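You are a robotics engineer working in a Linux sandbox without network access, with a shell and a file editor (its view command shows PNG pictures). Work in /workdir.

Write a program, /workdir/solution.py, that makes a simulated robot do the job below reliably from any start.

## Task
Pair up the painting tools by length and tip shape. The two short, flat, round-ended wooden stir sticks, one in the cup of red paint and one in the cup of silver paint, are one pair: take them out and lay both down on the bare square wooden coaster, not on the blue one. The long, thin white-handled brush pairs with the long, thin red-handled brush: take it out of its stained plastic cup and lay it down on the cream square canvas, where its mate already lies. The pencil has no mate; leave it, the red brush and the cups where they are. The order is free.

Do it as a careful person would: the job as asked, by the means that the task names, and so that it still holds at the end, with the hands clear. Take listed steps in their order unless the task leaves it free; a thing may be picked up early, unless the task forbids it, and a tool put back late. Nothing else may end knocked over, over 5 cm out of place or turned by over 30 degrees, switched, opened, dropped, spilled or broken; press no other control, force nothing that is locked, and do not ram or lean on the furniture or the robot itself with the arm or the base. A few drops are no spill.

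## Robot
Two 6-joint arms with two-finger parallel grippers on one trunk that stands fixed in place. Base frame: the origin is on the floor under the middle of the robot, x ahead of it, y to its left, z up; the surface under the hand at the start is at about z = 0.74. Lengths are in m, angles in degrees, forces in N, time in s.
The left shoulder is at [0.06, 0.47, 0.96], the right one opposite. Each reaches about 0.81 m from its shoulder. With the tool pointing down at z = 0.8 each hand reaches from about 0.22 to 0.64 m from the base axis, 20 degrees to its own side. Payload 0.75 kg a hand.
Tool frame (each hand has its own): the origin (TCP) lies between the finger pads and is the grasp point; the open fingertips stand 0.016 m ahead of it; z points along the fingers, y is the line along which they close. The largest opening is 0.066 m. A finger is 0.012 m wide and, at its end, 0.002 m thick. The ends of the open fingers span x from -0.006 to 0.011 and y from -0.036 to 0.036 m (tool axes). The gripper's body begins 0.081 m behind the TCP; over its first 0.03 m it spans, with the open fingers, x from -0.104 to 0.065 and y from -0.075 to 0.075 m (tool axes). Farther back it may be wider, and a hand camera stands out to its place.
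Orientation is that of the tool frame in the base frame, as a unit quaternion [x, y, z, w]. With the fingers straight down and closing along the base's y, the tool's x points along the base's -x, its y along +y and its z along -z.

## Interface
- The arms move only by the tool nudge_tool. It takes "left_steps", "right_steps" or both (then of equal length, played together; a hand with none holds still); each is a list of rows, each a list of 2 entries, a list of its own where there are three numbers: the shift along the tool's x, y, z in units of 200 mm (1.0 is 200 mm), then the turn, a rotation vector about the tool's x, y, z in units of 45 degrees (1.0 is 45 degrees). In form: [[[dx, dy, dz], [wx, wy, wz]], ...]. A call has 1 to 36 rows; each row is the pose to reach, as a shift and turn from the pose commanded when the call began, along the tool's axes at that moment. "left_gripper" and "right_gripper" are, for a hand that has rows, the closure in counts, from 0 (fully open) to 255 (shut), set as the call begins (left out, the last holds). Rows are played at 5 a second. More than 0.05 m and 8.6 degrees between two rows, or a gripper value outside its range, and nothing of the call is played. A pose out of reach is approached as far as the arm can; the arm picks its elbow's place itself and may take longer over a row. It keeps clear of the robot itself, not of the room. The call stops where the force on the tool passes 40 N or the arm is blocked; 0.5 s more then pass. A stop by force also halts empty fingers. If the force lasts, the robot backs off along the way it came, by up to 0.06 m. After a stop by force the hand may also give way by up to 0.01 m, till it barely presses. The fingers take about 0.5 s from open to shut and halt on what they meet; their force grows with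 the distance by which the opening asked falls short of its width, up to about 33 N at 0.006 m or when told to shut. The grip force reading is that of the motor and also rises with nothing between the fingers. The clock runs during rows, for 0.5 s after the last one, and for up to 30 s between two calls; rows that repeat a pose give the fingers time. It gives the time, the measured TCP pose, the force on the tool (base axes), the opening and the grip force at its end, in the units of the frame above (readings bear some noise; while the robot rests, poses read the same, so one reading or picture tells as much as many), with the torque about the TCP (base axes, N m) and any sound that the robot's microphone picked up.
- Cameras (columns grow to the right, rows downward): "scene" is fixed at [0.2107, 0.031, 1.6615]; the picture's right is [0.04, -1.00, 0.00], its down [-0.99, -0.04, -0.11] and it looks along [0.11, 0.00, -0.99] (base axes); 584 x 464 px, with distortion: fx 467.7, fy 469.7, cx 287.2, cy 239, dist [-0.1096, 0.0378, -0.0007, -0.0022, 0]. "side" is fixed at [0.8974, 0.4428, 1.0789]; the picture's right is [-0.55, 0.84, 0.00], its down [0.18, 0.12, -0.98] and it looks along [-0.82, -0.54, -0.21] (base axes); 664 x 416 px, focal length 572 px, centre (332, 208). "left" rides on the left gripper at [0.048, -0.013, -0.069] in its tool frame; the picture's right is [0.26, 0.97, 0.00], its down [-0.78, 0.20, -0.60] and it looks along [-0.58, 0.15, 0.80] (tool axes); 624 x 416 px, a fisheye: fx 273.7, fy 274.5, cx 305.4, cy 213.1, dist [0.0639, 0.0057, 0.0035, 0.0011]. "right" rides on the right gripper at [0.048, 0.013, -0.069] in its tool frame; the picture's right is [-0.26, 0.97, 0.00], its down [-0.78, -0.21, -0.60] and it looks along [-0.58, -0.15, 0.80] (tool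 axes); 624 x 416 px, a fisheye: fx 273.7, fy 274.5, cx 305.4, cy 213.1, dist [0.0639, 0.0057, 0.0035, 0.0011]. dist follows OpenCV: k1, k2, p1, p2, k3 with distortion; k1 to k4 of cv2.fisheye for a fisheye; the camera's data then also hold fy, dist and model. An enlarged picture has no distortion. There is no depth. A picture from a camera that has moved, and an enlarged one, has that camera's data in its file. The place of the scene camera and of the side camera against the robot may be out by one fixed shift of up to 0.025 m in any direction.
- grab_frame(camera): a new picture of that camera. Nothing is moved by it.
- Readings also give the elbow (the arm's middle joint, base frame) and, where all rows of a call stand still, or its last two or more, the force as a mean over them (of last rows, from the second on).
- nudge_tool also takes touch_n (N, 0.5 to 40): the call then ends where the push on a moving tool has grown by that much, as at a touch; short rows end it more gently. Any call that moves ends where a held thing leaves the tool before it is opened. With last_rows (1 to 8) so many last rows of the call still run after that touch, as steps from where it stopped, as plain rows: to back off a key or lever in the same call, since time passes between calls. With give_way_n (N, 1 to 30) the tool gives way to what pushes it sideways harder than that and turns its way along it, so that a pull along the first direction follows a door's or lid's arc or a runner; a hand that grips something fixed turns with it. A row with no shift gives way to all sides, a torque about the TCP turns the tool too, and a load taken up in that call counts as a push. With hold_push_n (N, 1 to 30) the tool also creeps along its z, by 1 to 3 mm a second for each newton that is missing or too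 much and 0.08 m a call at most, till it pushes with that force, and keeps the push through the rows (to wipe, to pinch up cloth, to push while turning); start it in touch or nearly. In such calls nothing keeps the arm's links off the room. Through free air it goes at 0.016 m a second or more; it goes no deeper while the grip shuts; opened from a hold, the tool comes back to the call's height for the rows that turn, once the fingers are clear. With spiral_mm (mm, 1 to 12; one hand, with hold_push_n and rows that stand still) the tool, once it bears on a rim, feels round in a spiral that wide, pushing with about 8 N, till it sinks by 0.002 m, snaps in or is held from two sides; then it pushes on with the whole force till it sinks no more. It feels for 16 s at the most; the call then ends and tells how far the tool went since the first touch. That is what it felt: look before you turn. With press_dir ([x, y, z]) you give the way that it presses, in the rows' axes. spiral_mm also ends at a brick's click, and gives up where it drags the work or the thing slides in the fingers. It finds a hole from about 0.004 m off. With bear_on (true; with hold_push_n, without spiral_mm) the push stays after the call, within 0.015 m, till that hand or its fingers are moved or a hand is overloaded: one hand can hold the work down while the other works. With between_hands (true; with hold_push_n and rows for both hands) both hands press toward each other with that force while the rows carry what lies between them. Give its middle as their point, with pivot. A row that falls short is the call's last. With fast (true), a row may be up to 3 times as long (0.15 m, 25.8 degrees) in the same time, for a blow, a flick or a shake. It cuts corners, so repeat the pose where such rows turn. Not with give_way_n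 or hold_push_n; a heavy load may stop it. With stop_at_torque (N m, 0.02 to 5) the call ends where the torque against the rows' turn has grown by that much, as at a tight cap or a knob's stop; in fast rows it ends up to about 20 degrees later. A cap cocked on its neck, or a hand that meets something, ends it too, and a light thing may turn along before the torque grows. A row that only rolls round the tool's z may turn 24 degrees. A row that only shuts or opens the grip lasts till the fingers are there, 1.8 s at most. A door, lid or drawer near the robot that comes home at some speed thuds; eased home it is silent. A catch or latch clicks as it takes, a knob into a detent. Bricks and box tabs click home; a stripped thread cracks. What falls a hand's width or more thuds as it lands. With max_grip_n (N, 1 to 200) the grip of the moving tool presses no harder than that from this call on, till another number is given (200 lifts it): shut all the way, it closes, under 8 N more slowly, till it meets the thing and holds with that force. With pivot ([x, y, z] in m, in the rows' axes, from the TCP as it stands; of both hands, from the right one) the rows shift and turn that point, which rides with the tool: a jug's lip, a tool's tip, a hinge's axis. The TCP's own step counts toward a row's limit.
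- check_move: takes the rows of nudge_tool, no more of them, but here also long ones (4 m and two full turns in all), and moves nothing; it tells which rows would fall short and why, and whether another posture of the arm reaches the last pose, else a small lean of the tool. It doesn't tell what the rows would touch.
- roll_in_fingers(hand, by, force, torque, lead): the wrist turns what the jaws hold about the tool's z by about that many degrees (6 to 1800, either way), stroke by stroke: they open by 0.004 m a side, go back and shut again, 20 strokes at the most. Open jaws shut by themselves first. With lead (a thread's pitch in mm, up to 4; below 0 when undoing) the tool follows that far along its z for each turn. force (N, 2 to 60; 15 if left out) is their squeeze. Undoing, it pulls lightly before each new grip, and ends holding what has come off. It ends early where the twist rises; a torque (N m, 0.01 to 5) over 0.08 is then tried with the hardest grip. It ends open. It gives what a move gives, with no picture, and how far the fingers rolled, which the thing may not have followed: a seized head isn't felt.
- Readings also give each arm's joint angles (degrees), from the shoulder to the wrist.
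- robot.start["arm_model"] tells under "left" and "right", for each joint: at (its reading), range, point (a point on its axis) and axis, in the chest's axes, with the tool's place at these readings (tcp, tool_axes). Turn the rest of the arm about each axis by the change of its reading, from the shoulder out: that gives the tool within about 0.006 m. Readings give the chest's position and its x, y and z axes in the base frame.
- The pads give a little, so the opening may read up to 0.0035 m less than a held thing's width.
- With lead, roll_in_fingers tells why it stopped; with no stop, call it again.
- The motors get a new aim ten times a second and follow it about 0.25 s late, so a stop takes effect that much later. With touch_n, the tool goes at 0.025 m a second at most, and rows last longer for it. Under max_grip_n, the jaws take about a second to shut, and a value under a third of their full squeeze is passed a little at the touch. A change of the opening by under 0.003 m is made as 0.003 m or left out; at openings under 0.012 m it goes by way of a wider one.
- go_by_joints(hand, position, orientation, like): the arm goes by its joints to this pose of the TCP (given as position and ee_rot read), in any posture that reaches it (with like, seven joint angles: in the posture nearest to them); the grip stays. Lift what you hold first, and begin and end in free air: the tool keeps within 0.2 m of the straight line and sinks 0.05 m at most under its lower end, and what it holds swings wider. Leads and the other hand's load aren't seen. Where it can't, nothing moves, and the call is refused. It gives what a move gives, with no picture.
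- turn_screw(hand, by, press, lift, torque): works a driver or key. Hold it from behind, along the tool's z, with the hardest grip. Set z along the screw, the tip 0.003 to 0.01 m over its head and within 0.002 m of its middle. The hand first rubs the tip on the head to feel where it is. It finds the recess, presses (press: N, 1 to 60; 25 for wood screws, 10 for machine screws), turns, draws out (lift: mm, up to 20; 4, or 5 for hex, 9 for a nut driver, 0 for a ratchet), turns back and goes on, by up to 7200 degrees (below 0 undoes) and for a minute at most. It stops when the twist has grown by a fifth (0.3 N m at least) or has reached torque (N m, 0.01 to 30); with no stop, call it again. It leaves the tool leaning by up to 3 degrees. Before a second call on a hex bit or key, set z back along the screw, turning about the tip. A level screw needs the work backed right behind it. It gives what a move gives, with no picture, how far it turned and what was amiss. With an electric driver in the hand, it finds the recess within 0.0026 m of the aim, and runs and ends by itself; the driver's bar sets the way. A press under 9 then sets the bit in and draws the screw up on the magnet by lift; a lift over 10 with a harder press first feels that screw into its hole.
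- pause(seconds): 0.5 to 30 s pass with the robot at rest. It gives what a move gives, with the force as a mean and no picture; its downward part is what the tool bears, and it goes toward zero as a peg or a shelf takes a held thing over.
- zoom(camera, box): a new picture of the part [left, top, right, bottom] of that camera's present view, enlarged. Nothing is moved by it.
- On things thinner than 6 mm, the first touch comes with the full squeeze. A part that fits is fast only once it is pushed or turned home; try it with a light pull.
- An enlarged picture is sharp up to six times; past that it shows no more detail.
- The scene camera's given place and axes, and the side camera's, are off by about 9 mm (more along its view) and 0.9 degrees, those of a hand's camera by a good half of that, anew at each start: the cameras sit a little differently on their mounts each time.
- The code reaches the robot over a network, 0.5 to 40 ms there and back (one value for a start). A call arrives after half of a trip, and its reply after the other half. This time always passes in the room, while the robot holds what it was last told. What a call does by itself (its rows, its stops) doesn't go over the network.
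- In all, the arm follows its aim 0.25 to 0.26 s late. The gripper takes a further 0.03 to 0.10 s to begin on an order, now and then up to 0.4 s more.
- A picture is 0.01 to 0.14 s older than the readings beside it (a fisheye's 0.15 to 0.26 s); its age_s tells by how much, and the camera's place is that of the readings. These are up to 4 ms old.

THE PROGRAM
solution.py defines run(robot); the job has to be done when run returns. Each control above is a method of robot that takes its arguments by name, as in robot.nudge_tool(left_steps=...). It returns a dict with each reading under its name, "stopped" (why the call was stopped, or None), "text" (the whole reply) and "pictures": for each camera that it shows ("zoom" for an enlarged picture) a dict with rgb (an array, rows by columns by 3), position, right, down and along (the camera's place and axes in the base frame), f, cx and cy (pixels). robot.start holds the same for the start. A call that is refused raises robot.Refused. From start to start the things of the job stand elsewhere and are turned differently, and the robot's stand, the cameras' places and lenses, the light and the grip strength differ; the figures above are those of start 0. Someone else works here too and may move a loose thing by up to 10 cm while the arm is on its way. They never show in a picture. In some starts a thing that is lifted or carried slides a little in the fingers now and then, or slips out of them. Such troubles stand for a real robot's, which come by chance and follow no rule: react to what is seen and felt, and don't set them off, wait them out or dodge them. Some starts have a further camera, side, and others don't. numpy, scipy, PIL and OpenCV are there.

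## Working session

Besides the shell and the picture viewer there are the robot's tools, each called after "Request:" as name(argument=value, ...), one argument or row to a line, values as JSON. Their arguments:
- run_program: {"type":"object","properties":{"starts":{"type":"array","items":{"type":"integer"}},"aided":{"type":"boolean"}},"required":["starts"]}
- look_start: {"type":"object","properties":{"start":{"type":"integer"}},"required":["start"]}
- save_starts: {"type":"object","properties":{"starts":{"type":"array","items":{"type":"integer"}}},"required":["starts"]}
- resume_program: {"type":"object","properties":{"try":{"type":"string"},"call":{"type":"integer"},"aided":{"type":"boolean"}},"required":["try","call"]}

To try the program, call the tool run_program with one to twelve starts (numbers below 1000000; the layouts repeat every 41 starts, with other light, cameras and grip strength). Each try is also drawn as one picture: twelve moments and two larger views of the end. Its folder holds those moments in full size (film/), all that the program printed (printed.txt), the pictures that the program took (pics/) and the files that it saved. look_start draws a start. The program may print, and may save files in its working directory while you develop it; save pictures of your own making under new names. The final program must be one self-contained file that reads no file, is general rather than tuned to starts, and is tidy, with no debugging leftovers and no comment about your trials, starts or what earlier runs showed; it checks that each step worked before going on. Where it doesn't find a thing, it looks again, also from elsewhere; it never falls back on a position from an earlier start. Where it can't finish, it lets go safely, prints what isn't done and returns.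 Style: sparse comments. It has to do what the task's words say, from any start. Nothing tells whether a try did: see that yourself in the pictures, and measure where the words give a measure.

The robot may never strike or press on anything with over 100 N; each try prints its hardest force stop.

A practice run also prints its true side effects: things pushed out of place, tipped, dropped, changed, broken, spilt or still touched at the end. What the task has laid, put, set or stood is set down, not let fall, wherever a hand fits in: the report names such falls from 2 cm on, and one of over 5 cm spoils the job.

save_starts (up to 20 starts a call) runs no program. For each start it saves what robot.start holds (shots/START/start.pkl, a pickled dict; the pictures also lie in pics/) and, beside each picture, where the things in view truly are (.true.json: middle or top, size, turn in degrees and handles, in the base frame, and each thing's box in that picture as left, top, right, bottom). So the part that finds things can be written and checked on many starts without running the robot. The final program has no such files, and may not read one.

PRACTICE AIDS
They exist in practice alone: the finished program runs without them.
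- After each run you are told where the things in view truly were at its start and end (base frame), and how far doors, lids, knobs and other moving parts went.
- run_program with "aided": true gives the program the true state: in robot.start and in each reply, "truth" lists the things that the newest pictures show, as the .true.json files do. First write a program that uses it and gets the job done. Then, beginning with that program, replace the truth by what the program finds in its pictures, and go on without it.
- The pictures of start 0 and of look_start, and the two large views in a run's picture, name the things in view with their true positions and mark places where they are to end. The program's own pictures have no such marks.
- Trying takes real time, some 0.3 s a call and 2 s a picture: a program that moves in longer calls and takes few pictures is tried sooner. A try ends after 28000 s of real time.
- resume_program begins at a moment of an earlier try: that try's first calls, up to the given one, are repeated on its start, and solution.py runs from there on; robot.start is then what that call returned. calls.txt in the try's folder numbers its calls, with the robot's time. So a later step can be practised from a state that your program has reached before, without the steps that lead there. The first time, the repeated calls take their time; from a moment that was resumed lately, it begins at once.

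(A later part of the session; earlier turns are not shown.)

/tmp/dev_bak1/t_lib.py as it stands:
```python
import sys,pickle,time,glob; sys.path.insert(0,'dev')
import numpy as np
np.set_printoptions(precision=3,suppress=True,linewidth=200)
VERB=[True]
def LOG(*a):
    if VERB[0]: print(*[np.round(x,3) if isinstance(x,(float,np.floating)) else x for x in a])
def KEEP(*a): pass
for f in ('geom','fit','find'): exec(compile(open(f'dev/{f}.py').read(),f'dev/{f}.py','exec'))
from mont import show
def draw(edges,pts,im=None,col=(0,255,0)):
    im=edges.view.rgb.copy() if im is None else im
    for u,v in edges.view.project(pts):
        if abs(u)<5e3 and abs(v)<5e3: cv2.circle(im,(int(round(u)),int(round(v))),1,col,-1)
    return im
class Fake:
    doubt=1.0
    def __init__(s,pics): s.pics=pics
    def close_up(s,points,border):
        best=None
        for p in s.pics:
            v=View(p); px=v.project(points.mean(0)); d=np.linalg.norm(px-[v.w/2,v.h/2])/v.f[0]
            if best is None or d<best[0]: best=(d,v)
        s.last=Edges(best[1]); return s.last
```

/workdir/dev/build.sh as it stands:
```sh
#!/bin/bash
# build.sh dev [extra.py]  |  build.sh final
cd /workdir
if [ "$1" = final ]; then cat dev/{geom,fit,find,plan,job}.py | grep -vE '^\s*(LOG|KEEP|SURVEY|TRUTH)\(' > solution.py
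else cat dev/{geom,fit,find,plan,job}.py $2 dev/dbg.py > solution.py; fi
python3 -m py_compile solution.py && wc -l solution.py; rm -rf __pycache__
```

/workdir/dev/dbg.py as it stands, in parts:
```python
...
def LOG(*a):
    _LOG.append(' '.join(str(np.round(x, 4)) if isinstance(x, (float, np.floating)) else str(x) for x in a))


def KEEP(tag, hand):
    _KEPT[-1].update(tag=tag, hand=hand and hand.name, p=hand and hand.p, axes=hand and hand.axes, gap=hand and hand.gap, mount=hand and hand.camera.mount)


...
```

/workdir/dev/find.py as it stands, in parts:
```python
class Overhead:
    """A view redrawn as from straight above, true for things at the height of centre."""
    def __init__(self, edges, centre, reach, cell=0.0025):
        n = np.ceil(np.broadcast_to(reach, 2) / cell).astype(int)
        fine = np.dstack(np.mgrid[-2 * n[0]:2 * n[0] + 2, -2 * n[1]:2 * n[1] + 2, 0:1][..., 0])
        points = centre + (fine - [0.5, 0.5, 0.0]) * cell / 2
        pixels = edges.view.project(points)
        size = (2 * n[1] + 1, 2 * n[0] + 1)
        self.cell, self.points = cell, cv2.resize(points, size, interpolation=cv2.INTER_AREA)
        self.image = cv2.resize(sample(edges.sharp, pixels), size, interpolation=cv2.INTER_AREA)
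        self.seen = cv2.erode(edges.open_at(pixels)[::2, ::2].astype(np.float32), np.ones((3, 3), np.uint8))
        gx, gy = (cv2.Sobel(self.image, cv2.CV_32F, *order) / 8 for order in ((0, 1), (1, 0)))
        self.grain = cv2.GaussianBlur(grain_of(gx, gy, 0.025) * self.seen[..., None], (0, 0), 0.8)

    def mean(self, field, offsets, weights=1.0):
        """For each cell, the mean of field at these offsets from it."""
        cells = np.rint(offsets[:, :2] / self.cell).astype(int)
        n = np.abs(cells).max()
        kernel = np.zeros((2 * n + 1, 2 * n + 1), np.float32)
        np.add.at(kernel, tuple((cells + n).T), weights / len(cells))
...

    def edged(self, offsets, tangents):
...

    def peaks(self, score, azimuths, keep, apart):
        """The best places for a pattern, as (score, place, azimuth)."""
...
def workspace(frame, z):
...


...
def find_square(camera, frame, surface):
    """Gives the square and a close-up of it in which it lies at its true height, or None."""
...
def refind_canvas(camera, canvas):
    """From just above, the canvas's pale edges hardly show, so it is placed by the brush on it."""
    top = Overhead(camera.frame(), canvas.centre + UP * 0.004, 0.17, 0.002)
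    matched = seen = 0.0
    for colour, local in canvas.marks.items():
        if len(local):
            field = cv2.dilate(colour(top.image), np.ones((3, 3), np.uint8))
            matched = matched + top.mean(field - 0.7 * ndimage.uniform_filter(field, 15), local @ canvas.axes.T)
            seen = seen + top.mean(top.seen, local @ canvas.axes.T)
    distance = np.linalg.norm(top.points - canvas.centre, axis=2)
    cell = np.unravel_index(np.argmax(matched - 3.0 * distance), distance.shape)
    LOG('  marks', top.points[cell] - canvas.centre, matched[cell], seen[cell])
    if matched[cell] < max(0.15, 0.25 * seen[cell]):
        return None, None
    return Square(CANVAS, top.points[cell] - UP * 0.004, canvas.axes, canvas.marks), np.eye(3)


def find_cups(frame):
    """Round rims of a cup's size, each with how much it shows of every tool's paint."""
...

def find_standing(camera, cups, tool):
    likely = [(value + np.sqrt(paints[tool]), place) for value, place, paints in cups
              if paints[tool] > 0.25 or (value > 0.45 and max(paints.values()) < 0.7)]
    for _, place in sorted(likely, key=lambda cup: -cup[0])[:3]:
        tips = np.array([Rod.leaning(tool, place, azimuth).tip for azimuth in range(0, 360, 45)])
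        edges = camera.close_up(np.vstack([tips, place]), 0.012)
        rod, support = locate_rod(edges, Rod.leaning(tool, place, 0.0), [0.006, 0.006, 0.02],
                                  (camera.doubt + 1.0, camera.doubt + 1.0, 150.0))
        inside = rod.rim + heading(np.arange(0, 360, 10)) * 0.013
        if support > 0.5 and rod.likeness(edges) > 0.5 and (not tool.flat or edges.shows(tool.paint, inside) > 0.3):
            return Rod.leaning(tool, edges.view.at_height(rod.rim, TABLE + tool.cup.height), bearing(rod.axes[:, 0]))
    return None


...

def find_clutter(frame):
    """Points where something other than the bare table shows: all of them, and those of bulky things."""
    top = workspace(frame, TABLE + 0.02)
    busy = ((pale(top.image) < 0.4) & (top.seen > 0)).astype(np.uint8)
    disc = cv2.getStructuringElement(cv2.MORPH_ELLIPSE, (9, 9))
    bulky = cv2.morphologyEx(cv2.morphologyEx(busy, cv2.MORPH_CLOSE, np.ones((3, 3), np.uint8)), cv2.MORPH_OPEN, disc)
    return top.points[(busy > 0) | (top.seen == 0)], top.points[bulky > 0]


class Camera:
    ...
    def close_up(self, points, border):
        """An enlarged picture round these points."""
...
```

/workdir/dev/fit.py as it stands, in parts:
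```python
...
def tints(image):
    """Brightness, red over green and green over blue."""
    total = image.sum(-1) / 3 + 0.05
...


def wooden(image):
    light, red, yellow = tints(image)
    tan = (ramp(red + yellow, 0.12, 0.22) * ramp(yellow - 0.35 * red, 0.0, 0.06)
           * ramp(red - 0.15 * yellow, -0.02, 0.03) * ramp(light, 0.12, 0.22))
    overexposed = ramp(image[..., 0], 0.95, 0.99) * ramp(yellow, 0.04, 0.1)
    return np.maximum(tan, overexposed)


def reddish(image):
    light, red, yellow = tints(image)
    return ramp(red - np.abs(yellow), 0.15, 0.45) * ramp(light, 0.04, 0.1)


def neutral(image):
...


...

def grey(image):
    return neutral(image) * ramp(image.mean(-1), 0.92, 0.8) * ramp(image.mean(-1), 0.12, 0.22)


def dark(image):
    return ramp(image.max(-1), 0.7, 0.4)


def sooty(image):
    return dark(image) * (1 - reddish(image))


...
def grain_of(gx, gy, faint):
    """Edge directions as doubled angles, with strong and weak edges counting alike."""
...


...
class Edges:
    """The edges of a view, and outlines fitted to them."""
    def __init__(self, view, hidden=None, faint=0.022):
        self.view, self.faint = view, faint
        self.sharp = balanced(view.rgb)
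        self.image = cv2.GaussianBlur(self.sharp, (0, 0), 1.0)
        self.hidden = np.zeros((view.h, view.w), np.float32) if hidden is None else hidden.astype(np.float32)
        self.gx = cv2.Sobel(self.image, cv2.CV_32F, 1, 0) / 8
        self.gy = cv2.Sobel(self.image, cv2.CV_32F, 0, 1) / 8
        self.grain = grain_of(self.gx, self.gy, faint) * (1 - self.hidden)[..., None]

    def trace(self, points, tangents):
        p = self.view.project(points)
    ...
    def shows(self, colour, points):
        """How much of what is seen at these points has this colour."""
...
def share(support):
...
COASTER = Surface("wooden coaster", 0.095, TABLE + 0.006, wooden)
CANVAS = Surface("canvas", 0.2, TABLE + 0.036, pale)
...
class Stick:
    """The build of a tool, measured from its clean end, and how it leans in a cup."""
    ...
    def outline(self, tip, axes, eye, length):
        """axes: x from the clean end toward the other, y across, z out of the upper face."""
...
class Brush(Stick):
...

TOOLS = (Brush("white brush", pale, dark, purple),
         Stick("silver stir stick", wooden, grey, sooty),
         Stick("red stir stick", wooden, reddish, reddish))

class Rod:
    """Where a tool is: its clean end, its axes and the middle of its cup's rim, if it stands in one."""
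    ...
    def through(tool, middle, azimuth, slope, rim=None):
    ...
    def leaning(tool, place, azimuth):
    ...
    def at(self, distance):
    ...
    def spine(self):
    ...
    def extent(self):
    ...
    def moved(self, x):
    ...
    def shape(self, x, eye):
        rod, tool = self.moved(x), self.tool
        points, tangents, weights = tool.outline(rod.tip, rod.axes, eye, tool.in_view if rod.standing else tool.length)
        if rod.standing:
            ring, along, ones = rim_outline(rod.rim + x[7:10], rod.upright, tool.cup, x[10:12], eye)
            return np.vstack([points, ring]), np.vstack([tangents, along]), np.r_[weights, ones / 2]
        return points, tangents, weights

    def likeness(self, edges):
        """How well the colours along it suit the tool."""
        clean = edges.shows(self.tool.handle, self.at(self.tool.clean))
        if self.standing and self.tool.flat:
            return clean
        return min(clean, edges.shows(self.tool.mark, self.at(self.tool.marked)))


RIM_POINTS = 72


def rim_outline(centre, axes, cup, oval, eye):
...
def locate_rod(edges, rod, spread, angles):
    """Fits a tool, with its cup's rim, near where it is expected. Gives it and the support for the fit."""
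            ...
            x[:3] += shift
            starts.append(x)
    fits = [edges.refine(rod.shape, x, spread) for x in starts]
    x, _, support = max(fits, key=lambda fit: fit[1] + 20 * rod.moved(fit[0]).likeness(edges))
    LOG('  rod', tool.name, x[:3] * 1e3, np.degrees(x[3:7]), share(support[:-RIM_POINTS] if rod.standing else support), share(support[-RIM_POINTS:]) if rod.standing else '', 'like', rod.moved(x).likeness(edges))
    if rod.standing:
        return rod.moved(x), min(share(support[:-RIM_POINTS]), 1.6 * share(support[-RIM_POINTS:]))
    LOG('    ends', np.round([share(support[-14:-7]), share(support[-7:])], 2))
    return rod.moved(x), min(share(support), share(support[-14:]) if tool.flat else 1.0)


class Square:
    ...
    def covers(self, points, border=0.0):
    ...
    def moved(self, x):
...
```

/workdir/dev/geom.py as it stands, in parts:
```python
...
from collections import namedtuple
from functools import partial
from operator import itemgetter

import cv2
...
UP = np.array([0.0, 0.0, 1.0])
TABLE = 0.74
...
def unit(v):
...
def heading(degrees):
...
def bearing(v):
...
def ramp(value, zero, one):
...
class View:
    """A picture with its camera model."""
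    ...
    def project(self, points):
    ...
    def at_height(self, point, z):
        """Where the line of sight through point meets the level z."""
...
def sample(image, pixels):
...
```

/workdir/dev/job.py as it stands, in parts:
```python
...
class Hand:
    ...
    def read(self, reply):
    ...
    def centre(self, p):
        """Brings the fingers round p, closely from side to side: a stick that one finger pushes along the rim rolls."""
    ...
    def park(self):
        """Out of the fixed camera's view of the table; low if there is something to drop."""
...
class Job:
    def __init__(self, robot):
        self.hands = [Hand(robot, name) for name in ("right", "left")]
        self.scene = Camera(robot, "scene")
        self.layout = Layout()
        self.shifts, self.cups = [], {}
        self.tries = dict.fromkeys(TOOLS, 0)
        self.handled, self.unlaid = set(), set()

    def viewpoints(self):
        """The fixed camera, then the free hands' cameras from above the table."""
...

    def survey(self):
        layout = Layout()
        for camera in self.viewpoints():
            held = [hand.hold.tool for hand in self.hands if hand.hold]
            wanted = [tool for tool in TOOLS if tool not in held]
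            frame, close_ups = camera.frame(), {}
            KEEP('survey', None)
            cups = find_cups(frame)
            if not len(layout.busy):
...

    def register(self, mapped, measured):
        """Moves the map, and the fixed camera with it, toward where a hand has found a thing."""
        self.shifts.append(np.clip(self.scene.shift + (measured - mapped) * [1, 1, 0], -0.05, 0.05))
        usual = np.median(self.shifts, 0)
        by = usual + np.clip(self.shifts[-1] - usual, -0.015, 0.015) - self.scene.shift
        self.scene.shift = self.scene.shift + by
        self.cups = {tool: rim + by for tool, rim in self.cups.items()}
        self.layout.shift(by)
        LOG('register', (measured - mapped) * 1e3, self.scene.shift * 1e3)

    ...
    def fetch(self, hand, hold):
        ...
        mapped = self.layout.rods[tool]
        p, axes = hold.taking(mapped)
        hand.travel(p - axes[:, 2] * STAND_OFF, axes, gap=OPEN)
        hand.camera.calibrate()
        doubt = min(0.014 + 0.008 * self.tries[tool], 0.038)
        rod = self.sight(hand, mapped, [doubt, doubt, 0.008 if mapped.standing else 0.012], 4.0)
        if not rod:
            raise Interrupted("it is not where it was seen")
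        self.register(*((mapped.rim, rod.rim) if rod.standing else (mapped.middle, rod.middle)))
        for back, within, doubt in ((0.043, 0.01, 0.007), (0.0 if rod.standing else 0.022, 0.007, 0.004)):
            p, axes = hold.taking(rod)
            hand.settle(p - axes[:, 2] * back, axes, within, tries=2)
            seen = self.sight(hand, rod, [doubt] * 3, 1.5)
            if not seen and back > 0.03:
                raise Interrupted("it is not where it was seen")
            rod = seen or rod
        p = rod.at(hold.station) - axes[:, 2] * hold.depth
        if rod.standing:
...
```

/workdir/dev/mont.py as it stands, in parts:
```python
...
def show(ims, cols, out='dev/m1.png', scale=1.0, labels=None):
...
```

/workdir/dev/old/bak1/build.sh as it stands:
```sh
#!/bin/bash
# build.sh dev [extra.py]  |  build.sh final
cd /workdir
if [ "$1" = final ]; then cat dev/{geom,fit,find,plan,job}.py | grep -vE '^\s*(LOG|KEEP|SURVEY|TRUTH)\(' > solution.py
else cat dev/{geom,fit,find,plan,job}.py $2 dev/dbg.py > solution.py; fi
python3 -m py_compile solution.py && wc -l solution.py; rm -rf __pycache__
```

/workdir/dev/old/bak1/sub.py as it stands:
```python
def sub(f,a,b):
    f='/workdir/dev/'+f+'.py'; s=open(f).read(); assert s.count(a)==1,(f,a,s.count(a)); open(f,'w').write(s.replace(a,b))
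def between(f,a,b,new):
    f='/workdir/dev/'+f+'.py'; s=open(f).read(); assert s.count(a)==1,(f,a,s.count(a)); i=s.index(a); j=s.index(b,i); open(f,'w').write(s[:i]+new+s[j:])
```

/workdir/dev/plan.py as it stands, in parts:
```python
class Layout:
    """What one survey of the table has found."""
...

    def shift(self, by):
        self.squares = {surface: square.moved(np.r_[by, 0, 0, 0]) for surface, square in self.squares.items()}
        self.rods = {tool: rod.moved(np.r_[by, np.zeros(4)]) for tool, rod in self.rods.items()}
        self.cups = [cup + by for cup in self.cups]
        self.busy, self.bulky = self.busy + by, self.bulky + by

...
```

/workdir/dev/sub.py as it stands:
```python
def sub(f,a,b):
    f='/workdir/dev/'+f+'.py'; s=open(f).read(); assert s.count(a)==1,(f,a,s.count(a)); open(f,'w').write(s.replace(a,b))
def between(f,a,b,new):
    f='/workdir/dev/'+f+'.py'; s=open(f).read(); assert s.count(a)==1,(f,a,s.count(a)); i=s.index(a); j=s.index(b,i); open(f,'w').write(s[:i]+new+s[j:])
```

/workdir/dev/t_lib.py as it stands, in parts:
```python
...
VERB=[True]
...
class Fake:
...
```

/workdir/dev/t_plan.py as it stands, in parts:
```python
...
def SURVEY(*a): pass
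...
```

View /workdir/dev/m1.png

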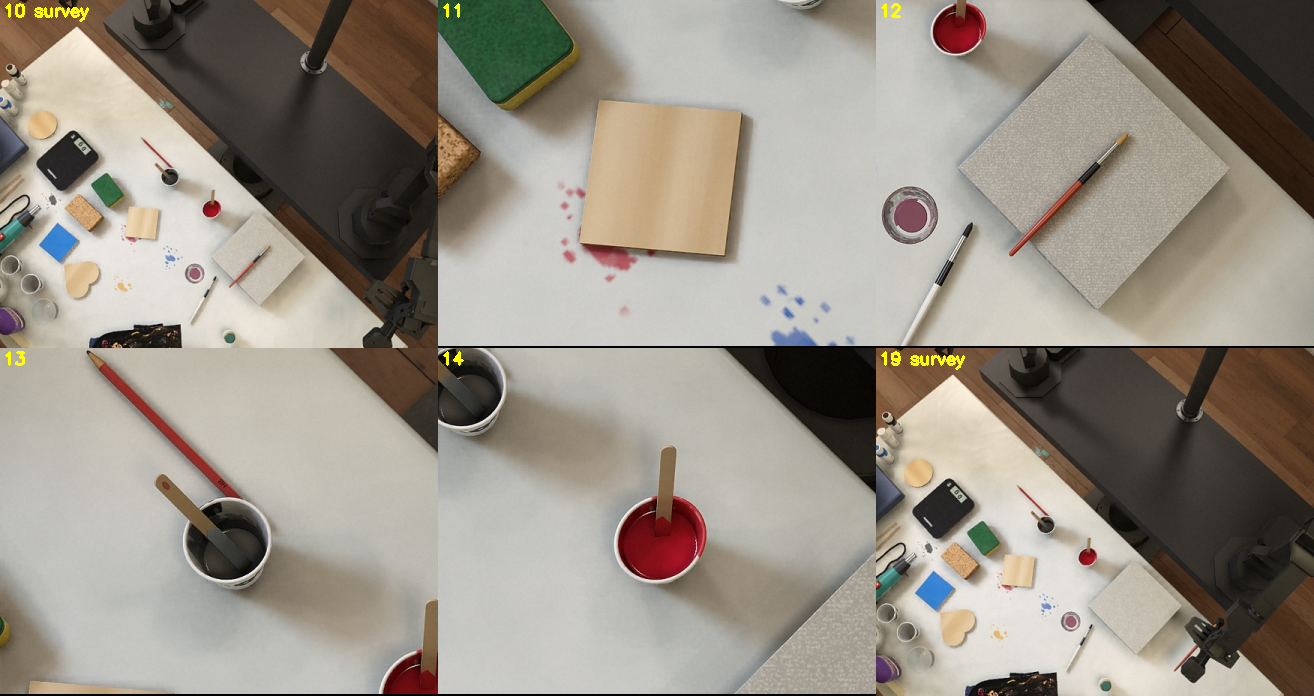

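```bash
cd /workdir; mkdir -p dev/old/bak2; cp dev/*.py dev/old/bak2/; cat > /tmp/e.py <<'E'
exec(open('/workdir/dev/sub.py').read())
sub('fit','''        self.grain = grain_of(self.gx, self.gy, faint) * (1 - self.hidden)[..., None]
''','''        self.grain = grain_of(self.gx, self.gy, faint) * (1 - self.hidden)[..., None]
        self.changed = np.ones_like(self.hidden)
''')
sub('fit','''TOOLS = (Brush("white brush", pale, dark, purple),''','''TOOLS = (Brush("white brush", pale, sooty, purple),''')
sub('fit','''def dark(image):
    return ramp(image.max(-1), 0.7, 0.4)


def sooty(image):
    return dark(image) * (1 - reddish(image))
''','''def sooty(image):
    return ramp(image.max(-1), 0.7, 0.4) * (1 - reddish(image))
''')
between('fit','    def likeness(self, edges):','\n\nRIM_POINTS','''    def likeness(self, edges):
        """How well the colours along it suit the tool."""
        clean = edges.shows(self.tool.handle, self.at(self.tool.clean))
        if self.standing and self.tool.flat:
            return clean
        return min(clean, edges.shows(self.tool.mark, self.at(self.tool.marked)), 1 - self.stray_red(edges))

    def stray_red(self, edges):
        """Tells the white brush from its mate."""
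        return 0.0 if self.tool.flat else float(ramp(edges.shows(reddish, self.spine()), 0.07, 0.25))
''')
sub('fit','''    return rod.moved(x), min(share(support), share(support[-14:]) if tool.flat else 1.0)''',
'''    return rod.moved(x), min(share(support), share(support[-14:]) if tool.flat else 1 - rod.moved(x).stray_red(edges))''')

sub('find','''        self.seen = cv2.erode(''','''        self.changed = sample(edges.changed, pixels[::2, ::2])
        self.seen = cv2.erode(''')
sub('find','''    matched = seen = 0.0
''','''    matched = seen = np.zeros_like(top.seen)
''')
between('find','def find_standing(','def find_clutter','''def seek_standing(camera, cups, tool):
    """Like the other searches, yields what might be the tool as (quality, rod)."""
    likely = [(value + np.sqrt(paints[tool]), place) for value, place, paints in cups
              if paints[tool] > 0.25 or (value > 0.45 and max(paints.values()) < 0.7)]
    for _, place in sorted(likely, key=lambda cup: -cup[0])[:3]:
        tips = np.array([Rod.leaning(tool, place, azimuth).tip for azimuth in range(0, 360, 45)])
        edges = camera.close_up(np.vstack([tips, place]), 0.012)
        rod, support = locate_rod(edges, Rod.leaning(tool, place, 0.0), [0.006, 0.006, 0.02],
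                                  (camera.doubt + 1.0, camera.doubt + 1.0, 150.0))
        paint = edges.shows(tool.paint, rod.rim + heading(np.arange(0, 360, 10)) * 0.013) if tool.flat else 1.0
        rim = edges.view.at_height(rod.rim, TABLE + tool.cup.height)
        yield (min(support - 0.08, rod.likeness(edges) + 0.1, paint + 0.3),
               Rod.leaning(tool, rim, bearing(rod.axes[:, 0])))


def guess_lying(top, tool, keep):
    handle, mark = tool.handle(top.image), tool.mark(top.image)
    stray = np.zeros_like(mark) if tool.flat else reddish(top.image)

    def score(azimuth):
        rod = Rod.through(tool, np.zeros(3), azimuth, 0.0)
        points, tangents, _ = tool.outline(rod.tip, rod.axes, UP, tool.length)
        marked, side = rod.at(tool.marked), rod.axes[:, 1] * 0.0095
        contrast = top.mean(mark, np.vstack([marked, marked + side, marked - side]),
                            np.repeat([3.0, -1.5, -1.5], len(marked)))
        return ((top.edged(points, tangents) + 0.5 * contrast - 2 * top.mean(stray, rod.spine()))
                * (0.2 + 0.8 * top.mean(handle, rod.at(tool.clean)))
                * (0.2 + 0.8 * ramp(top.mean(top.changed, rod.spine()), 0.1, 0.5)))

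    guesses = top.peaks(score, np.arange(0, 360, 5.0), keep, 0.012)
    LOG('  lying?', tool.name, [(round(float(v), 2), p[:2].round(3).tolist(), int(a)) for v, p, a in guesses])
    return [Rod.through(tool, place, azimuth, 0.0) for value, place, azimuth in guesses if value > 0.25]


def resting(view, rod, squares):
    """The pose of a tool seen along these lines of sight: flat on a square or the table, or propped on a square."""
    tool, line = rod.tool, rod.at(np.linspace(0, rod.tool.length, 41))
    heights = np.full(2, TABLE + tool.half_thick)
    for square in squares:
        over = square.covers(np.array([view.at_height(point, square.surface.top) for point in line]))
        if over[20]:
            heights[:] = square.surface.top + tool.half_thick
            break
        if over.any():
            k = np.flatnonzero(over)
            end, run = (0, 40 - k[-1]) if k[0] < 20 else (1, k[0])
            heights[end] += (square.surface.top - TABLE) * 40 / run
    tip, end = view.at_height(line[0], heights[0]), view.at_height(line[-1], heights[1])
    return Rod.through(tool, (tip + end) / 2, bearing(end - tip), np.degrees(np.arcsin(unit(tip - end)[2])))


def judge_lying(edges, guess, squares, spread, angles):
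    rod, support = locate_rod(edges, guess, spread, angles)
    return min(support, rod.likeness(edges) + 0.15), resting(edges.view, rod, squares)


def seek_laid(square, edges, tool):
    top = Overhead(edges, square.centre + UP * tool.half_thick, square.surface.side / 2 + 0.07, 0.0015)
    for guess in guess_lying(top, tool, 3):
        yield judge_lying(edges, guess, [square], [0.003, 0.003, 0.004], (2.0, 2.0, 2.0))


def seek_lying(camera, frame, tool, squares):
    for guess in guess_lying(workspace(frame, TABLE + 0.01), tool, 5):
        yield judge_lying(camera.close_up(guess.extent(), 0.03), guess, squares, [0.005, 0.005, 0.025], (6.0, 6.0, 3.0))


def likeliest(candidates):
    best, found = 0.58, None
    for quality, rod in candidates:
        LOG('  candidate', rod.tool.name, rod.standing, rod.middle, round(bearing(rod.axes[:, 0])), round(np.degrees(np.arcsin(-rod.axes[2, 0]))), quality)
        if quality > best:
            best, found = quality, rod
        if best > 0.78:
            break
    return found


''')
sub('geom','from functools import partial\n','from functools import partial\nfrom itertools import chain\n')

between('job','    def survey(self):','    def register(','''    def find_tool(self, camera, frame, tool, cups, close_ups, squares):
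        """A tool that was seen in its cup stands in no other, and can lie only where the picture has changed."""
        if tool in self.cups:
            cups = [cup for cup in cups if np.linalg.norm((cup[1] - self.cups[tool])[:2]) < 0.14]
            if camera is self.scene:
                frame.changed = ramp(np.abs(frame.image - self.first_picture).max(-1), 0.04, 0.12)
        laid = seek_laid(*close_ups[tool.goal], tool) if tool in self.handled and tool.goal in close_ups else ()
        return likeliest(chain(laid, seek_standing(camera, cups, tool), seek_lying(camera, frame, tool, squares)))

    def survey(self):
        layout = Layout()
        for camera in self.viewpoints():
            held = [hand.hold.tool for hand in self.hands if hand.hold]
            wanted = [tool for tool in TOOLS if tool not in held]
            frame, close_ups = camera.frame(), {}
            KEEP('survey', None)
            cups = find_cups(frame)
            if self.first_picture is None:
                self.first_picture = frame.image
            if not len(layout.busy):
                layout.busy, layout.bulky = find_clutter(frame)
            for surface in (COASTER, CANVAS):
                if surface not in layout.squares or any(t.goal is surface and t not in layout.rods for t in wanted):
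                    found = find_square(camera, frame, surface)
                    if found:
                        close_ups[surface] = found
                        layout.squares[surface] = found[0]
            layout.cups += [place for value, place, _ in cups if value > 0.45 and not any(
                square.covers(frame.view.at_height(place, square.centre[2])) for square in layout.squares.values())]
            for tool in wanted:
                rod = layout.rods.get(tool) or self.find_tool(camera, frame, tool, cups, close_ups, layout.squares.values())
                if rod:
                    layout.add(rod)
                    if rod.standing:
                        self.cups[tool] = rod.rim
            if all(tool.goal in layout.squares for tool in held) and (held or all(map(layout.knows, wanted))):
                break
        layout.cups += self.cups.values()
        self.layout = layout
        for hand in self.hands:
            hand.park()
        SURVEY(self)

''')
sub('job','''        self.layout = Layout()
        self.shifts''','''        self.layout, self.first_picture = Layout(), None
        self.shifts''')
sub('job','''        self.register(*((mapped.rim, rod.rim) if rod.standing else (mapped.middle, rod.middle)))
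''','''        if rod.standing:
            self.register(mapped.rim, rod.rim)
''')
sub('plan','''    def shift(self, by):''','''    def add(self, rod):
        """Enters a tool; what it shows of red or black is no mark of the square under it."""
        self.rods[rod.tool] = rod
        line = cKDTree(rod.at(np.linspace(0, rod.tool.length, 40))[:, :2])
        for square in self.squares.values():
            square.marks = {colour: local[line.query(square.place(local)[:, :2])[0] > 0.007]
                            for colour, local in square.marks.items()}

    def shift(self, by):''')
E
python3 /tmp/e.py; bash dev/build.sh dev
cat > dev/t_seek.py <<'E'
exec(open('dev/t_plan.py').read())
import sys
run=sys.argv[1]; L=pickle.load(open(f'runs/{run}/log.pkl','rb'))
first=Edges(View(L[0]['pic'])).image
N={'white brush':'art brush'}
for i in map(int,sys.argv[2:]):
    fr=Edges(View(L[i]['pic'])); fr.changed=ramp(np.abs(fr.image-first).max(-1),0.04,0.12)
    print('frame',i)
    for t in TOOLS:
        tr=L[i]['truth'].get(N.get(t.name,t.name)); print('  TRUE',tr['centre'],tr['yaw'],tr['tilt'])
        guess_lying(workspace(fr,TABLE+0.01),t,4)
show([fr.view.rgb,fr.changed*255],2)
E
python3 dev/t_seek.py 014_start21 10; python3 dev/t_seek.py 014_start20 10 18 27 33 41 49 54 61;  python3 dev/t_seek.py 014_start13 11 20 29 41 47 55 67
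```

```text
1558 solution.py
frame 10
  TRUE [0.565, 0.271, 0.744] -75.0 90
  lying? white brush [(1.15, [0.572, 0.282], 200), (0.87, [0.528, 0.272], 205), (0.53, [0.48, 0.25], 25), (0.26, [0.68, 0.31], 10)]
  TRUE [0.383, -0.077, 0.791] 11.0 36
  lying? silver stir stick [(0.29, [0.592, 0.29], 20), (0.28, [0.548, 0.277], 20), (0.2, [0.655, 0.302], 185), (0.19, [0.23, -0.495], 85)]
  TRUE [0.346, 0.089, 0.791] -45.0 36
  lying? red stir stick [(0.22, [0.37, 0.312], 0), (0.17, [0.592, 0.29], 20), (0.17, [0.55, 0.275], 195), (0.16, [0.575, 0.285], 25)]
frame 10
  TRUE [0.438, 0.239, 0.764] -128.0 74
  lying? white brush [(1.07, [0.418, 0.24], 290), (0.8, [0.435, 0.195], 115), (0.54, [0.322, 0.295], 175), (0.46, [0.27, 0.3], 5)]
  TRUE [0.333, -0.077, 0.791] 11.0 36
  lying? silver stir stick [(0.47, [0.3, 0.302], 185), (0.27, [0.335, 0.31], 10), (0.23, [0.368, 0.305], 0), (0.23, [0.262, 0.3], 190)]
  TRUE [0.296, 0.089, 0.791] -45.0 36
  lying? red stir stick [(0.55, [0.295, 0.302], 0), (0.43, [0.318, 0.302], 0), (0.3, [0.36, 0.305], 355), (0.16, [0.545, -0.18], 95)]
frame 18
  TRUE [0.437, 0.234, 0.744] -152.0 90
  lying? white brush [(1.12, [0.418, 0.232], 295), (0.88, [0.438, 0.2], 125), (0.86, [0.302, 0.29], 175), (0.85, [0.262, 0.29], 15)]
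  TRUE [0.333, -0.077, 0.791] 11.0 36
  lying? silver stir stick [(0.9, [0.322, 0.308], 15), (0.81, [0.277, 0.302], 185), (0.79, [0.3, 0.305], 185), (0.69, [0.345, 0.31], 10)]
  TRUE [0.296, 0.089, 0.791] -45.0 36
  lying? red stir stick [(0.89, [0.34, 0.305], 5), (0.85, [0.298, 0.298], 5), (0.83, [0.318, 0.302], 5), (0.82, [0.277, 0.295], 5)]
frame 27
  TRUE [0.33, 0.499, 0.868] -85.0 87
  lying? white brush [(0.95, [0.257, 0.298], 30), (0.92, [0.3, 0.31], 190), (0.91, [0.3, 0.322], 210), (0.62, [0.302, 0.465], 0)]
  TRUE [0.333, -0.077, 0.791] 11.0 36
  lying? silver stir stick [(1.0, [0.318, 0.332], 195), (0.83, [0.267, 0.312], 30), (0.48, [0.36, 0.342], 15), (0.26, [0.312, 0.408], 355)]
  TRUE [0.296, 0.089, 0.791] -45.0 36
  lying? red stir stick [(1.03, [0.335, 0.332], 15), (0.99, [0.32, 0.328], 15), (0.78, [0.272, 0.308], 20), (0.2, [0.222, 0.41], 355)]
frame 33
  TRUE [0.308, 0.264, 0.78] -66.0 90
  lying? white brush [(1.19, [0.285, 0.262], 25), (0.94, [0.255, 0.295], 30), (0.93, [0.298, 0.308], 190), (0.91, [0.298, 0.32], 210)]
  TRUE [0.333, -0.077, 0.791] 11.0 36
  lying? silver stir stick [(0.92, [0.318, 0.33], 195), (0.85, [0.267, 0.31], 30), (0.69, [0.308, 0.282], 195), (0.67, [0.265, 0.26], 200)]
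  TRUE [0.296, 0.089, 0.791] -45.0 36
  lying? red stir stick [(1.09, [0.332, 0.33], 15), (0.88, [0.275, 0.308], 20), (0.55, [0.27, 0.262], 25), (0.54, [0.292, 0.272], 25)]
frame 41
  TRUE [0.308, 0.264, 0.78] -66.0 90
  lying? white brush [(1.19, [0.285, 0.262], 25), (0.94, [0.252, 0.292], 30), (0.91, [0.3, 0.308], 190), (0.9, [0.298, 0.32], 210)]
  TRUE [0.521, -0.005, 0.747] 85.0 90
  lying? silver stir stick [(0.9, [0.318, 0.33], 195), (0.85, [0.267, 0.31], 30), (0.84, [0.29, 0.32], 195), (0.77, [0.502, -0.005], 355)]
  TRUE [0.296, 0.089, 0.791] -45.0 36
  lying? red stir stick [(1.05, [0.332, 0.33], 15), (0.88, [0.275, 0.308], 20), (0.56, [0.292, 0.272], 25), (0.56, [0.27, 0.262], 25)]
frame 49
  TRUE [0.308, 0.264, 0.78] -66.0 90
  lying? white brush [(1.19, [0.285, 0.262], 25), (0.93, [0.255, 0.295], 30), (0.91, [0.3, 0.308], 190), (0.91, [0.295, 0.32], 215)]
  TRUE [0.336, 0.496, 0.865] 93.0 91
  lying? silver stir stick [(0.92, [0.318, 0.33], 195), (0.84, [0.267, 0.31], 30), (0.78, [0.5, 0.038], 40), (0.65, [0.308, 0.282], 195)]
  TRUE [0.296, 0.089, 0.791] -45.0 36
  lying? red stir stick [(1.06, [0.332, 0.33], 15), (0.84, [0.275, 0.308], 20), (0.57, [0.27, 0.262], 25), (0.56, [0.292, 0.272], 25)]
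frame 54
  TRUE [0.308, 0.264, 0.78] -66.0 90
  lying? white brush [(1.19, [0.285, 0.262], 25), (0.94, [0.255, 0.295], 30), (0.93, [0.298, 0.308], 190), (0.92, [0.298, 0.32], 210)]
  TRUE [0.564, 0.004, 0.747] 51.0 90
  lying? silver stir stick [(0.92, [0.32, 0.332], 195), (0.84, [0.267, 0.31], 30), (0.79, [0.29, 0.32], 195), (0.78, [0.498, 0.038], 40)]
  TRUE [0.296, 0.089, 0.791] -45.0 36
  lying? red stir stick [(1.05, [0.332, 0.33], 15), (0.87, [0.275, 0.308], 20), (0.56, [0.292, 0.272], 25), (0.56, [0.27, 0.262], 25)]
frame 61
  TRUE [0.308, 0.264, 0.78] -66.0 90
  lying? white brush [(1.2, [0.285, 0.262], 25), (0.94, [0.252, 0.292], 30), (0.92, [0.298, 0.308], 190), (0.92, [0.298, 0.32], 210)]
  TRUE [0.564, 0.004, 0.747] 51.0 90
  lying? silver stir stick [(0.92, [0.322, 0.332], 195), (0.9, [0.515, 0.03], 150), (0.87, [0.545, 0.005], 320), (0.85, [0.272, 0.312], 30)]
  TRUE [0.534, 0.018, 0.748] 52.0 90
  lying? red stir stick [(1.1, [0.332, 0.33], 15), (0.86, [0.275, 0.308], 20), (0.56, [0.292, 0.272], 25), (0.55, [0.525, 0.0], 330)]
frame 11
  TRUE [0.321, 0.24, 0.78] 99.0 90
  lying? white brush [(1.21, [0.345, 0.27], 185), (0.92, [0.3, 0.26], 15), (0.29, [0.25, 0.25], 25), (0.27, [0.322, 0.238], 335)]
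  TRUE [0.333, -0.177, 0.791] 11.0 36
  lying? silver stir stick [(0.41, [0.315, 0.272], 15), (0.41, [0.328, 0.275], 185), (0.4, [0.368, 0.28], 10), (0.21, [0.72, -0.505], 170)]
  TRUE [0.296, -0.011, 0.791] -45.0 36
  lying? red stir stick [(0.27, [0.328, 0.275], 185), (0.26, [0.342, 0.277], 185), (0.24, [0.37, 0.28], 5), (0.16, [0.575, -0.265], 95)]
frame 20
  TRUE [0.304, 0.163, 0.78] 76.0 90
  lying? white brush [(1.16, [0.325, 0.188], 165), (0.97, [0.322, 0.223], 10), (0.79, [0.282, 0.202], 340), (0.67, [0.353, 0.23], 185)]
  TRUE [0.333, -0.177, 0.791] 11.0 36
  lying? silver stir stick [(0.48, [0.335, 0.23], 5), (0.44, [0.372, 0.23], 180), (0.38, [0.318, 0.208], 330), (0.38, [0.392, 0.23], 0)]
  TRUE [0.296, -0.011, 0.791] -45.0 36
  lying? red stir stick [(0.49, [0.332, 0.225], 0), (0.37, [0.388, 0.228], 355), (0.37, [0.372, 0.23], 180), (0.19, [0.328, 0.202], 330)]
frame 29
  TRUE [0.304, 0.163, 0.78] 76.0 90
  lying? white brush [(1.16, [0.325, 0.188], 165), (0.95, [0.322, 0.223], 10), (0.79, [0.282, 0.202], 340), (0.65, [0.353, 0.23], 185)]
  TRUE [0.456, -0.144, 0.741] -23.0 90
  lying? silver stir stick [(0.47, [0.335, 0.23], 5), (0.43, [0.372, 0.23], 180), (0.41, [0.358, 0.23], 180), (0.38, [0.392, 0.23], 0)]
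  TRUE [0.296, -0.011, 0.791] -45.0 36
  lying? red stir stick [(0.48, [0.332, 0.225], 0), (0.41, [0.388, 0.228], 355), (0.25, [0.462, -0.125], 65), (0.19, [0.328, 0.202], 330)]
frame 41
  TRUE [0.304, 0.163, 0.78] 76.0 90
  lying? white brush [(1.16, [0.325, 0.188], 165), (0.94, [0.322, 0.223], 10), (0.79, [0.282, 0.202], 340), (0.65, [0.363, 0.23], 185)]
  TRUE [0.456, -0.144, 0.741] -23.0 90
  lying? silver stir stick [(0.48, [0.335, 0.23], 5), (0.45, [0.372, 0.23], 180), (0.38, [0.318, 0.208], 330), (0.37, [0.392, 0.23], 0)]
  TRUE [0.296, -0.011, 0.791] -45.0 36
  lying? red stir stick [(0.47, [0.332, 0.225], 0), (0.4, [0.388, 0.228], 355), (0.38, [0.372, 0.23], 180), (0.25, [0.42, 0.23], 0)]
frame 47
  TRUE [0.304, 0.163, 0.78] 76.0 90
  lying? white brush [(1.16, [0.325, 0.188], 165), (0.95, [0.322, 0.223], 10), (0.79, [0.282, 0.202], 340), (0.67, [0.353, 0.23], 185)]
  TRUE [0.456, -0.144, 0.741] -23.0 90
  lying? silver stir stick [(0.49, [0.335, 0.23], 5), (0.48, [0.37, 0.23], 180), (0.37, [0.318, 0.208], 330), (0.37, [0.392, 0.23], 0)]
  TRUE [0.296, -0.011, 0.791] -45.0 36
  lying? red stir stick [(0.46, [0.332, 0.225], 0), (0.41, [0.37, 0.23], 180), (0.25, [0.462, -0.125], 65), (0.19, [0.302, 0.225], 10)]
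frame 55
  TRUE [0.304, 0.163, 0.78] 76.0 90
  lying? white brush [(1.16, [0.325, 0.188], 165), (0.94, [0.322, 0.223], 10), (0.79, [0.282, 0.202], 340), (0.64, [0.353, 0.23], 185)]
  TRUE [0.456, -0.144, 0.741] -23.0 90
  lying? silver stir stick [(0.47, [0.335, 0.23], 5), (0.44, [0.372, 0.23], 180), (0.38, [0.318, 0.208], 330), (0.37, [0.392, 0.23], 0)]
  TRUE [0.296, -0.011, 0.791] -45.0 36
  lying? red stir stick [(0.47, [0.332, 0.225], 0), (0.4, [0.388, 0.228], 355), (0.37, [0.372, 0.23], 180), (0.25, [0.462, -0.125], 65)]
frame 67
  TRUE [0.304, 0.163, 0.78] 76.0 90
  lying? white brush [(1.16, [0.325, 0.188], 165), (0.96, [0.322, 0.223], 10), (0.79, [0.282, 0.202], 340), (0.69, [0.353, 0.23], 185)]
  TRUE [0.456, -0.144, 0.741] -23.0 90
  lying? silver stir stick [(0.49, [0.335, 0.23], 5), (0.48, [0.372, 0.23], 180), (0.38, [0.46, -0.128], 70), (0.37, [0.318, 0.208], 330)]
  TRUE [0.296, -0.011, 0.791] -45.0 36
  lying? red stir stick [(0.46, [0.332, 0.225], 0), (0.41, [0.372, 0.23], 180), (0.38, [0.388, 0.228], 355), (0.25, [0.462, -0.125], 65)]
```

View /workdir/dev/m1.png

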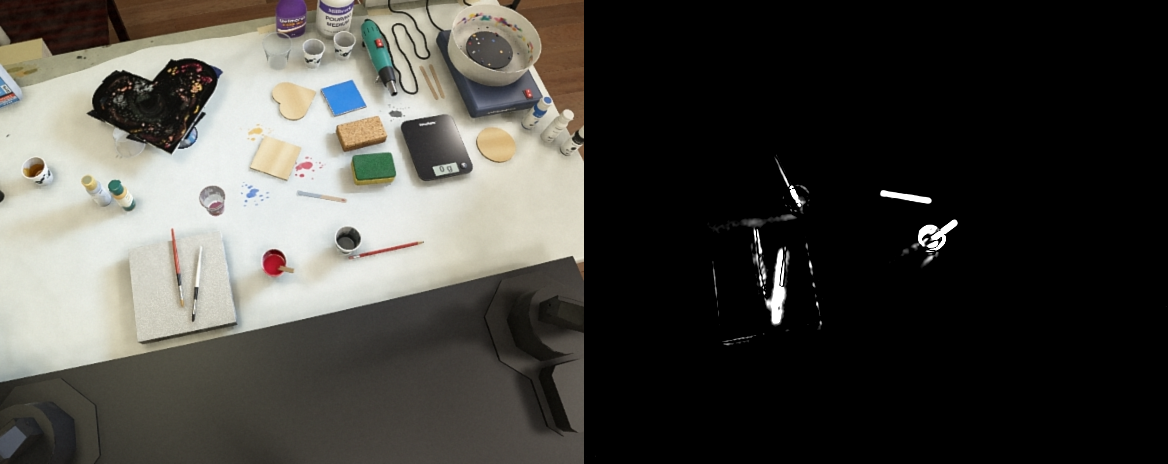

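```bash
cd /workdir; cat > /tmp/t.py <<'E'
exec(open('dev/t_plan.py').read())
L=pickle.load(open(f'runs/014_start13/log.pkl','rb'))
fr=Edges(View(L[67]['pic']))
rod=Rod.through(TOOLS[1],np.array([0.46,-0.128,0.75]),70,0)
c=sample(fr.image,fr.view.project(rod.spine())); print(np.column_stack([c,wooden(c),grey(c)]).round(2))
ims=[cv2.resize(fr.view.rgb[165:225,280:370],None,fx=6,fy=6,interpolation=cv2.INTER_CUBIC)]
for i,k in enumerate(L):
    if k['zoom'] and k['cam']=='scene' and 29<i<100:
        v=View(k['pic']); p=v.project(rod.middle)
        if np.linalg.norm(p-[v.w/2,v.h/2])<80: print(i); ims.append(v.rgb); 
show(ims[:2],2)
E
python3 /tmp/t.py
```

```text
[[1.   0.99 1.01 0.   0.  ]
 [0.87 0.78 0.76 0.   0.99]
 [0.89 0.8  0.77 0.01 0.83]
 [0.92 0.85 0.81 0.   0.51]
 [0.92 0.86 0.81 0.02 0.48]
 [0.92 0.85 0.8  0.03 0.54]
 [0.91 0.85 0.8  0.02 0.57]
 [0.91 0.85 0.8  0.   0.55]
 [0.9  0.85 0.82 0.   0.51]
 [0.82 0.83 0.88 0.   0.65]
 [0.78 0.82 0.9  0.   0.72]
 [0.8  0.84 0.92 0.   0.56]
 [0.79 0.83 0.9  0.   0.66]
 [0.79 0.83 0.9  0.   0.65]
 [0.81 0.85 0.92 0.   0.51]
 [0.8  0.84 0.91 0.   0.56]
 [0.84 0.88 0.94 0.   0.28]]
```

View /workdir/dev/m1.png

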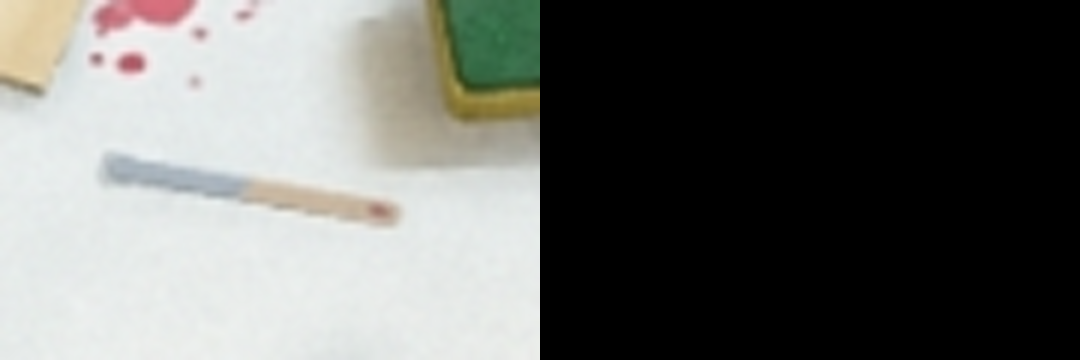

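```bash
cd /workdir; cat > /tmp/e.py <<'E'
exec(open('/workdir/dev/sub.py').read())
sub('fit','''def reddish(image):''','''def tan(image):
    """Wood, even where glare washes it out."""
    light, red, yellow = tints(image)
    washed = ramp(red + yellow, 0.06, 0.12) * ramp(yellow - 0.35 * red, -0.01, 0.015) * ramp(light, 0.6, 0.75)
    return np.maximum(wooden(image), washed)


def reddish(image):''')
sub('fit','''    tan = (ramp(red + yellow, 0.12, 0.22) * ramp(yellow - 0.35 * red, 0.0, 0.06)
           * ramp(red - 0.15 * yellow, -0.02, 0.03) * ramp(light, 0.12, 0.22))''','''    brown = (ramp(red + yellow, 0.12, 0.22) * ramp(yellow - 0.35 * red, 0.0, 0.06)
             * ramp(red - 0.15 * yellow, -0.02, 0.03) * ramp(light, 0.12, 0.22))''')
sub('fit','np.maximum(tan, overexposed)','np.maximum(brown, overexposed)')
between('fit','def grey(image):','def sooty','''def silvery(image):
    light, red, yellow = tints(image)
    dull_or_blue = np.maximum(ramp(light, 0.92, 0.8), ramp(red + yellow, -0.03, -0.08))
    return neutral(image) * dull_or_blue * ramp(light, 0.12, 0.22) * ramp(red + yellow, 0.2, 0.08)


''')
sub('fit','''wooden, grey, sooty),
         Stick("red stir stick", wooden,''','''tan, silvery, sooty),
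         Stick("red stir stick", tan,''')
sub('fit','''        """Tells the white brush from its mate."""
        return 0.0 if self.tool.flat else float(ramp(edges.shows(reddish, self.spine()), 0.07, 0.25))''',
'''        """Tells the tools that have no red part from the red brush."""
        return 0.0 if self.tool.mark is reddish else float(ramp(edges.shows(reddish, self.spine()), 0.1, 0.3))''')
sub('fit','''share(support[-14:]) if tool.flat else 1 - rod.moved(x).stray_red(edges))''','''share(support[-14:]) if tool.flat else 1.0, 1 - rod.moved(x).stray_red(edges))''')
sub('find','''    stray = np.zeros_like(mark) if tool.flat else reddish(top.image)''','''    stray = reddish(top.image) * (tool.mark is not reddish)''')
sub('find','''        return ((top.edged(points, tangents) + 0.5 * contrast - 2 * top.mean(stray, rod.spine()))
''','''        return ((top.edged(points, tangents) + 0.5 * contrast - 2 * top.mean(stray, rod.spine())).clip(min=0.0)
''')
sub('find','guess_lying(workspace(frame, TABLE + 0.01), tool, 5)','guess_lying(workspace(frame, TABLE + 0.01), tool, 8)')
E
python3 /tmp/e.py; python3 dev/t_seek.py 014_start20 49 54 61 | grep -A1 TRUE | grep -v brush;  python3 dev/t_seek.py 014_start13 29 41 | grep -v brush
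cat > /tmp/t.py <<'E'
exec(open('dev/t_plan.py').read())
VERB[0]=False
# laid sticks in the last survey of earlier good runs
for d in sorted(glob.glob('runs/009*')+glob.glob('runs/010*')):
    L=pickle.load(open(d+'/log.pkl','rb'))
    i=[k for k,x in enumerate(L) if x['tag']=='survey' and x['cam']=='scene'][-1]
    cam=Fake([x['pic'] for x in L[i+1:] if x['zoom'] and x['cam']=='scene'])
    fr=Edges(View(L[i]['pic'])); out=[]
    for t in TOOLS:
        f=find_square(cam,fr,t.goal)
        out.append([round(q,2) for q,r in seek_laid(*f,t)] if f else None)
    print(d,out)
E
python3 /tmp/t.py
```

```text
  TRUE [0.308, 0.264, 0.78] -66.0 90
  TRUE [0.336, 0.496, 0.865] 93.0 91
  lying? silver stir stick [(0.83, [0.315, 0.335], 20), (0.81, [0.275, 0.32], 200), (0.75, [0.502, 0.04], 40), (0.73, [0.282, 0.262], 15)]
  TRUE [0.296, 0.089, 0.791] -45.0 36
  lying? red stir stick [(1.06, [0.332, 0.33], 15), (0.85, [0.272, 0.305], 20), (0.57, [0.27, 0.262], 25), (0.56, [0.292, 0.272], 25)]
--
  TRUE [0.308, 0.264, 0.78] -66.0 90
  TRUE [0.564, 0.004, 0.747] 51.0 90
  lying? silver stir stick [(1.08, [0.545, 0.002], 320), (0.83, [0.315, 0.335], 20), (0.83, [0.3, 0.33], 200), (0.81, [0.282, 0.322], 200)]
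  TRUE [0.296, 0.089, 0.791] -45.0 36
  lying? red stir stick [(1.05, [0.332, 0.33], 15), (0.87, [0.27, 0.305], 20), (0.63, [0.545, 0.002], 320), (0.56, [0.292, 0.272], 25)]
--
  TRUE [0.308, 0.264, 0.78] -66.0 90
  TRUE [0.564, 0.004, 0.747] 51.0 90
  lying? silver stir stick [(1.07, [0.545, 0.002], 320), (0.91, [0.512, 0.03], 145), (0.87, [0.315, 0.335], 20), (0.81, [0.282, 0.322], 200)]
  TRUE [0.534, 0.018, 0.748] 52.0 90
  lying? red stir stick [(1.1, [0.332, 0.33], 15), (0.88, [0.272, 0.305], 20), (0.8, [0.518, 0.018], 320), (0.58, [0.548, 0.0], 320)]
frame 29
  TRUE [0.304, 0.163, 0.78] 76.0 90
  TRUE [0.456, -0.144, 0.741] -23.0 90
  lying? silver stir stick [(0.74, [0.462, -0.122], 70), (0.73, [0.345, 0.19], 345), (0.56, [0.3, 0.202], 345), (0.46, [0.345, 0.23], 185)]
  TRUE [0.296, -0.011, 0.791] -45.0 36
  lying? red stir stick [(0.69, [0.462, -0.122], 70), (0.56, [0.38, 0.228], 355), (0.54, [0.36, 0.228], 355), (0.48, [0.332, 0.225], 0)]
frame 41
  TRUE [0.304, 0.163, 0.78] 76.0 90
  TRUE [0.456, -0.144, 0.741] -23.0 90
  lying? silver stir stick [(0.73, [0.462, -0.122], 70), (0.68, [0.348, 0.19], 345), (0.57, [0.3, 0.202], 345), (0.46, [0.345, 0.23], 185)]
  TRUE [0.296, -0.011, 0.791] -45.0 36
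  lying? red stir stick [(0.68, [0.462, -0.125], 65), (0.58, [0.38, 0.228], 355), (0.54, [0.36, 0.228], 355), (0.5, [0.4, 0.23], 350)]
runs/009_start10 [[0.91, 0.74, 0.24], [0.78, 0.0, 0.21], [0.96, 0.15, 0.15]]
runs/009_start11 [[0.93, 0.58, 0.03], [0.93, 0.1, 0.08], [0.97, 0.07, 0.15]]
runs/009_start12 [[0.88, 0.66, 0.03], [0.89, 0.27, 0.22], [0.94, 0.15, 0.23]]
runs/009_start13 [[0.93, 0.69, 0.59], [0.91, 0.19, 0.21], [0.93, 0.15, 0.15]]
runs/009_start14 [[0.88, 0.58, 0.03], [0.93, 0.26, 0.21], [0.85, 0.15, 0.15]]
runs/009_start15 [[0.82, 0.5, 0.32], [0.85, 0.24, 0.18], [0.91, 0.15, 0.15]]
runs/010_start16 [[0.9, 0.15, 0.03], [0.91, 0.16, 0.0], [0.9, 0.15, 0.15]]
runs/010_start17 [[0.88, 0.15, 0.69], [0.89, 0.15, 0.3], [0.86, 0.15, 0.15]]
runs/010_start18 [[0.17, 0.66, 0.55], [0.78, 0.24, 0.15], [0.98, 0.42, 0.15]]
runs/010_start19 [[0.32, 0.55, 0.15], [0.91, 0.32, 0.0], [0.92, 0.15, 0.28]]
runs/010_start20 [[0.85, 0.58, 0.15], [0.89, 0.2, 0.17], [0.97, 0.15, 0.15]]
runs/010_start21 [[0.88, 0.58, 0.57], [0.88, 0.32, 0.15], [0.35, 0.15, 0.15]]
runs/010_start22 [[0.32, 0.56, 0.56], [0.86, 0.22, 0.21], [0.89, 0.15, 0.15]]
runs/010_start23 [[0.84, 0.53, 0.64], [0.82, 0.24, 0.27], [0.89, 0.15, 0.15]]
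runs/010_start24 [[0.16, 0.63, 0.15], [0.95, 0.15, 0.4], [0.94, 0.15, 0.15]]
runs/010_start25 [[0.82, 0.68, 0.15], [0.9, 0.23, 0.23], [0.99, 0.15, 0.15]]
```

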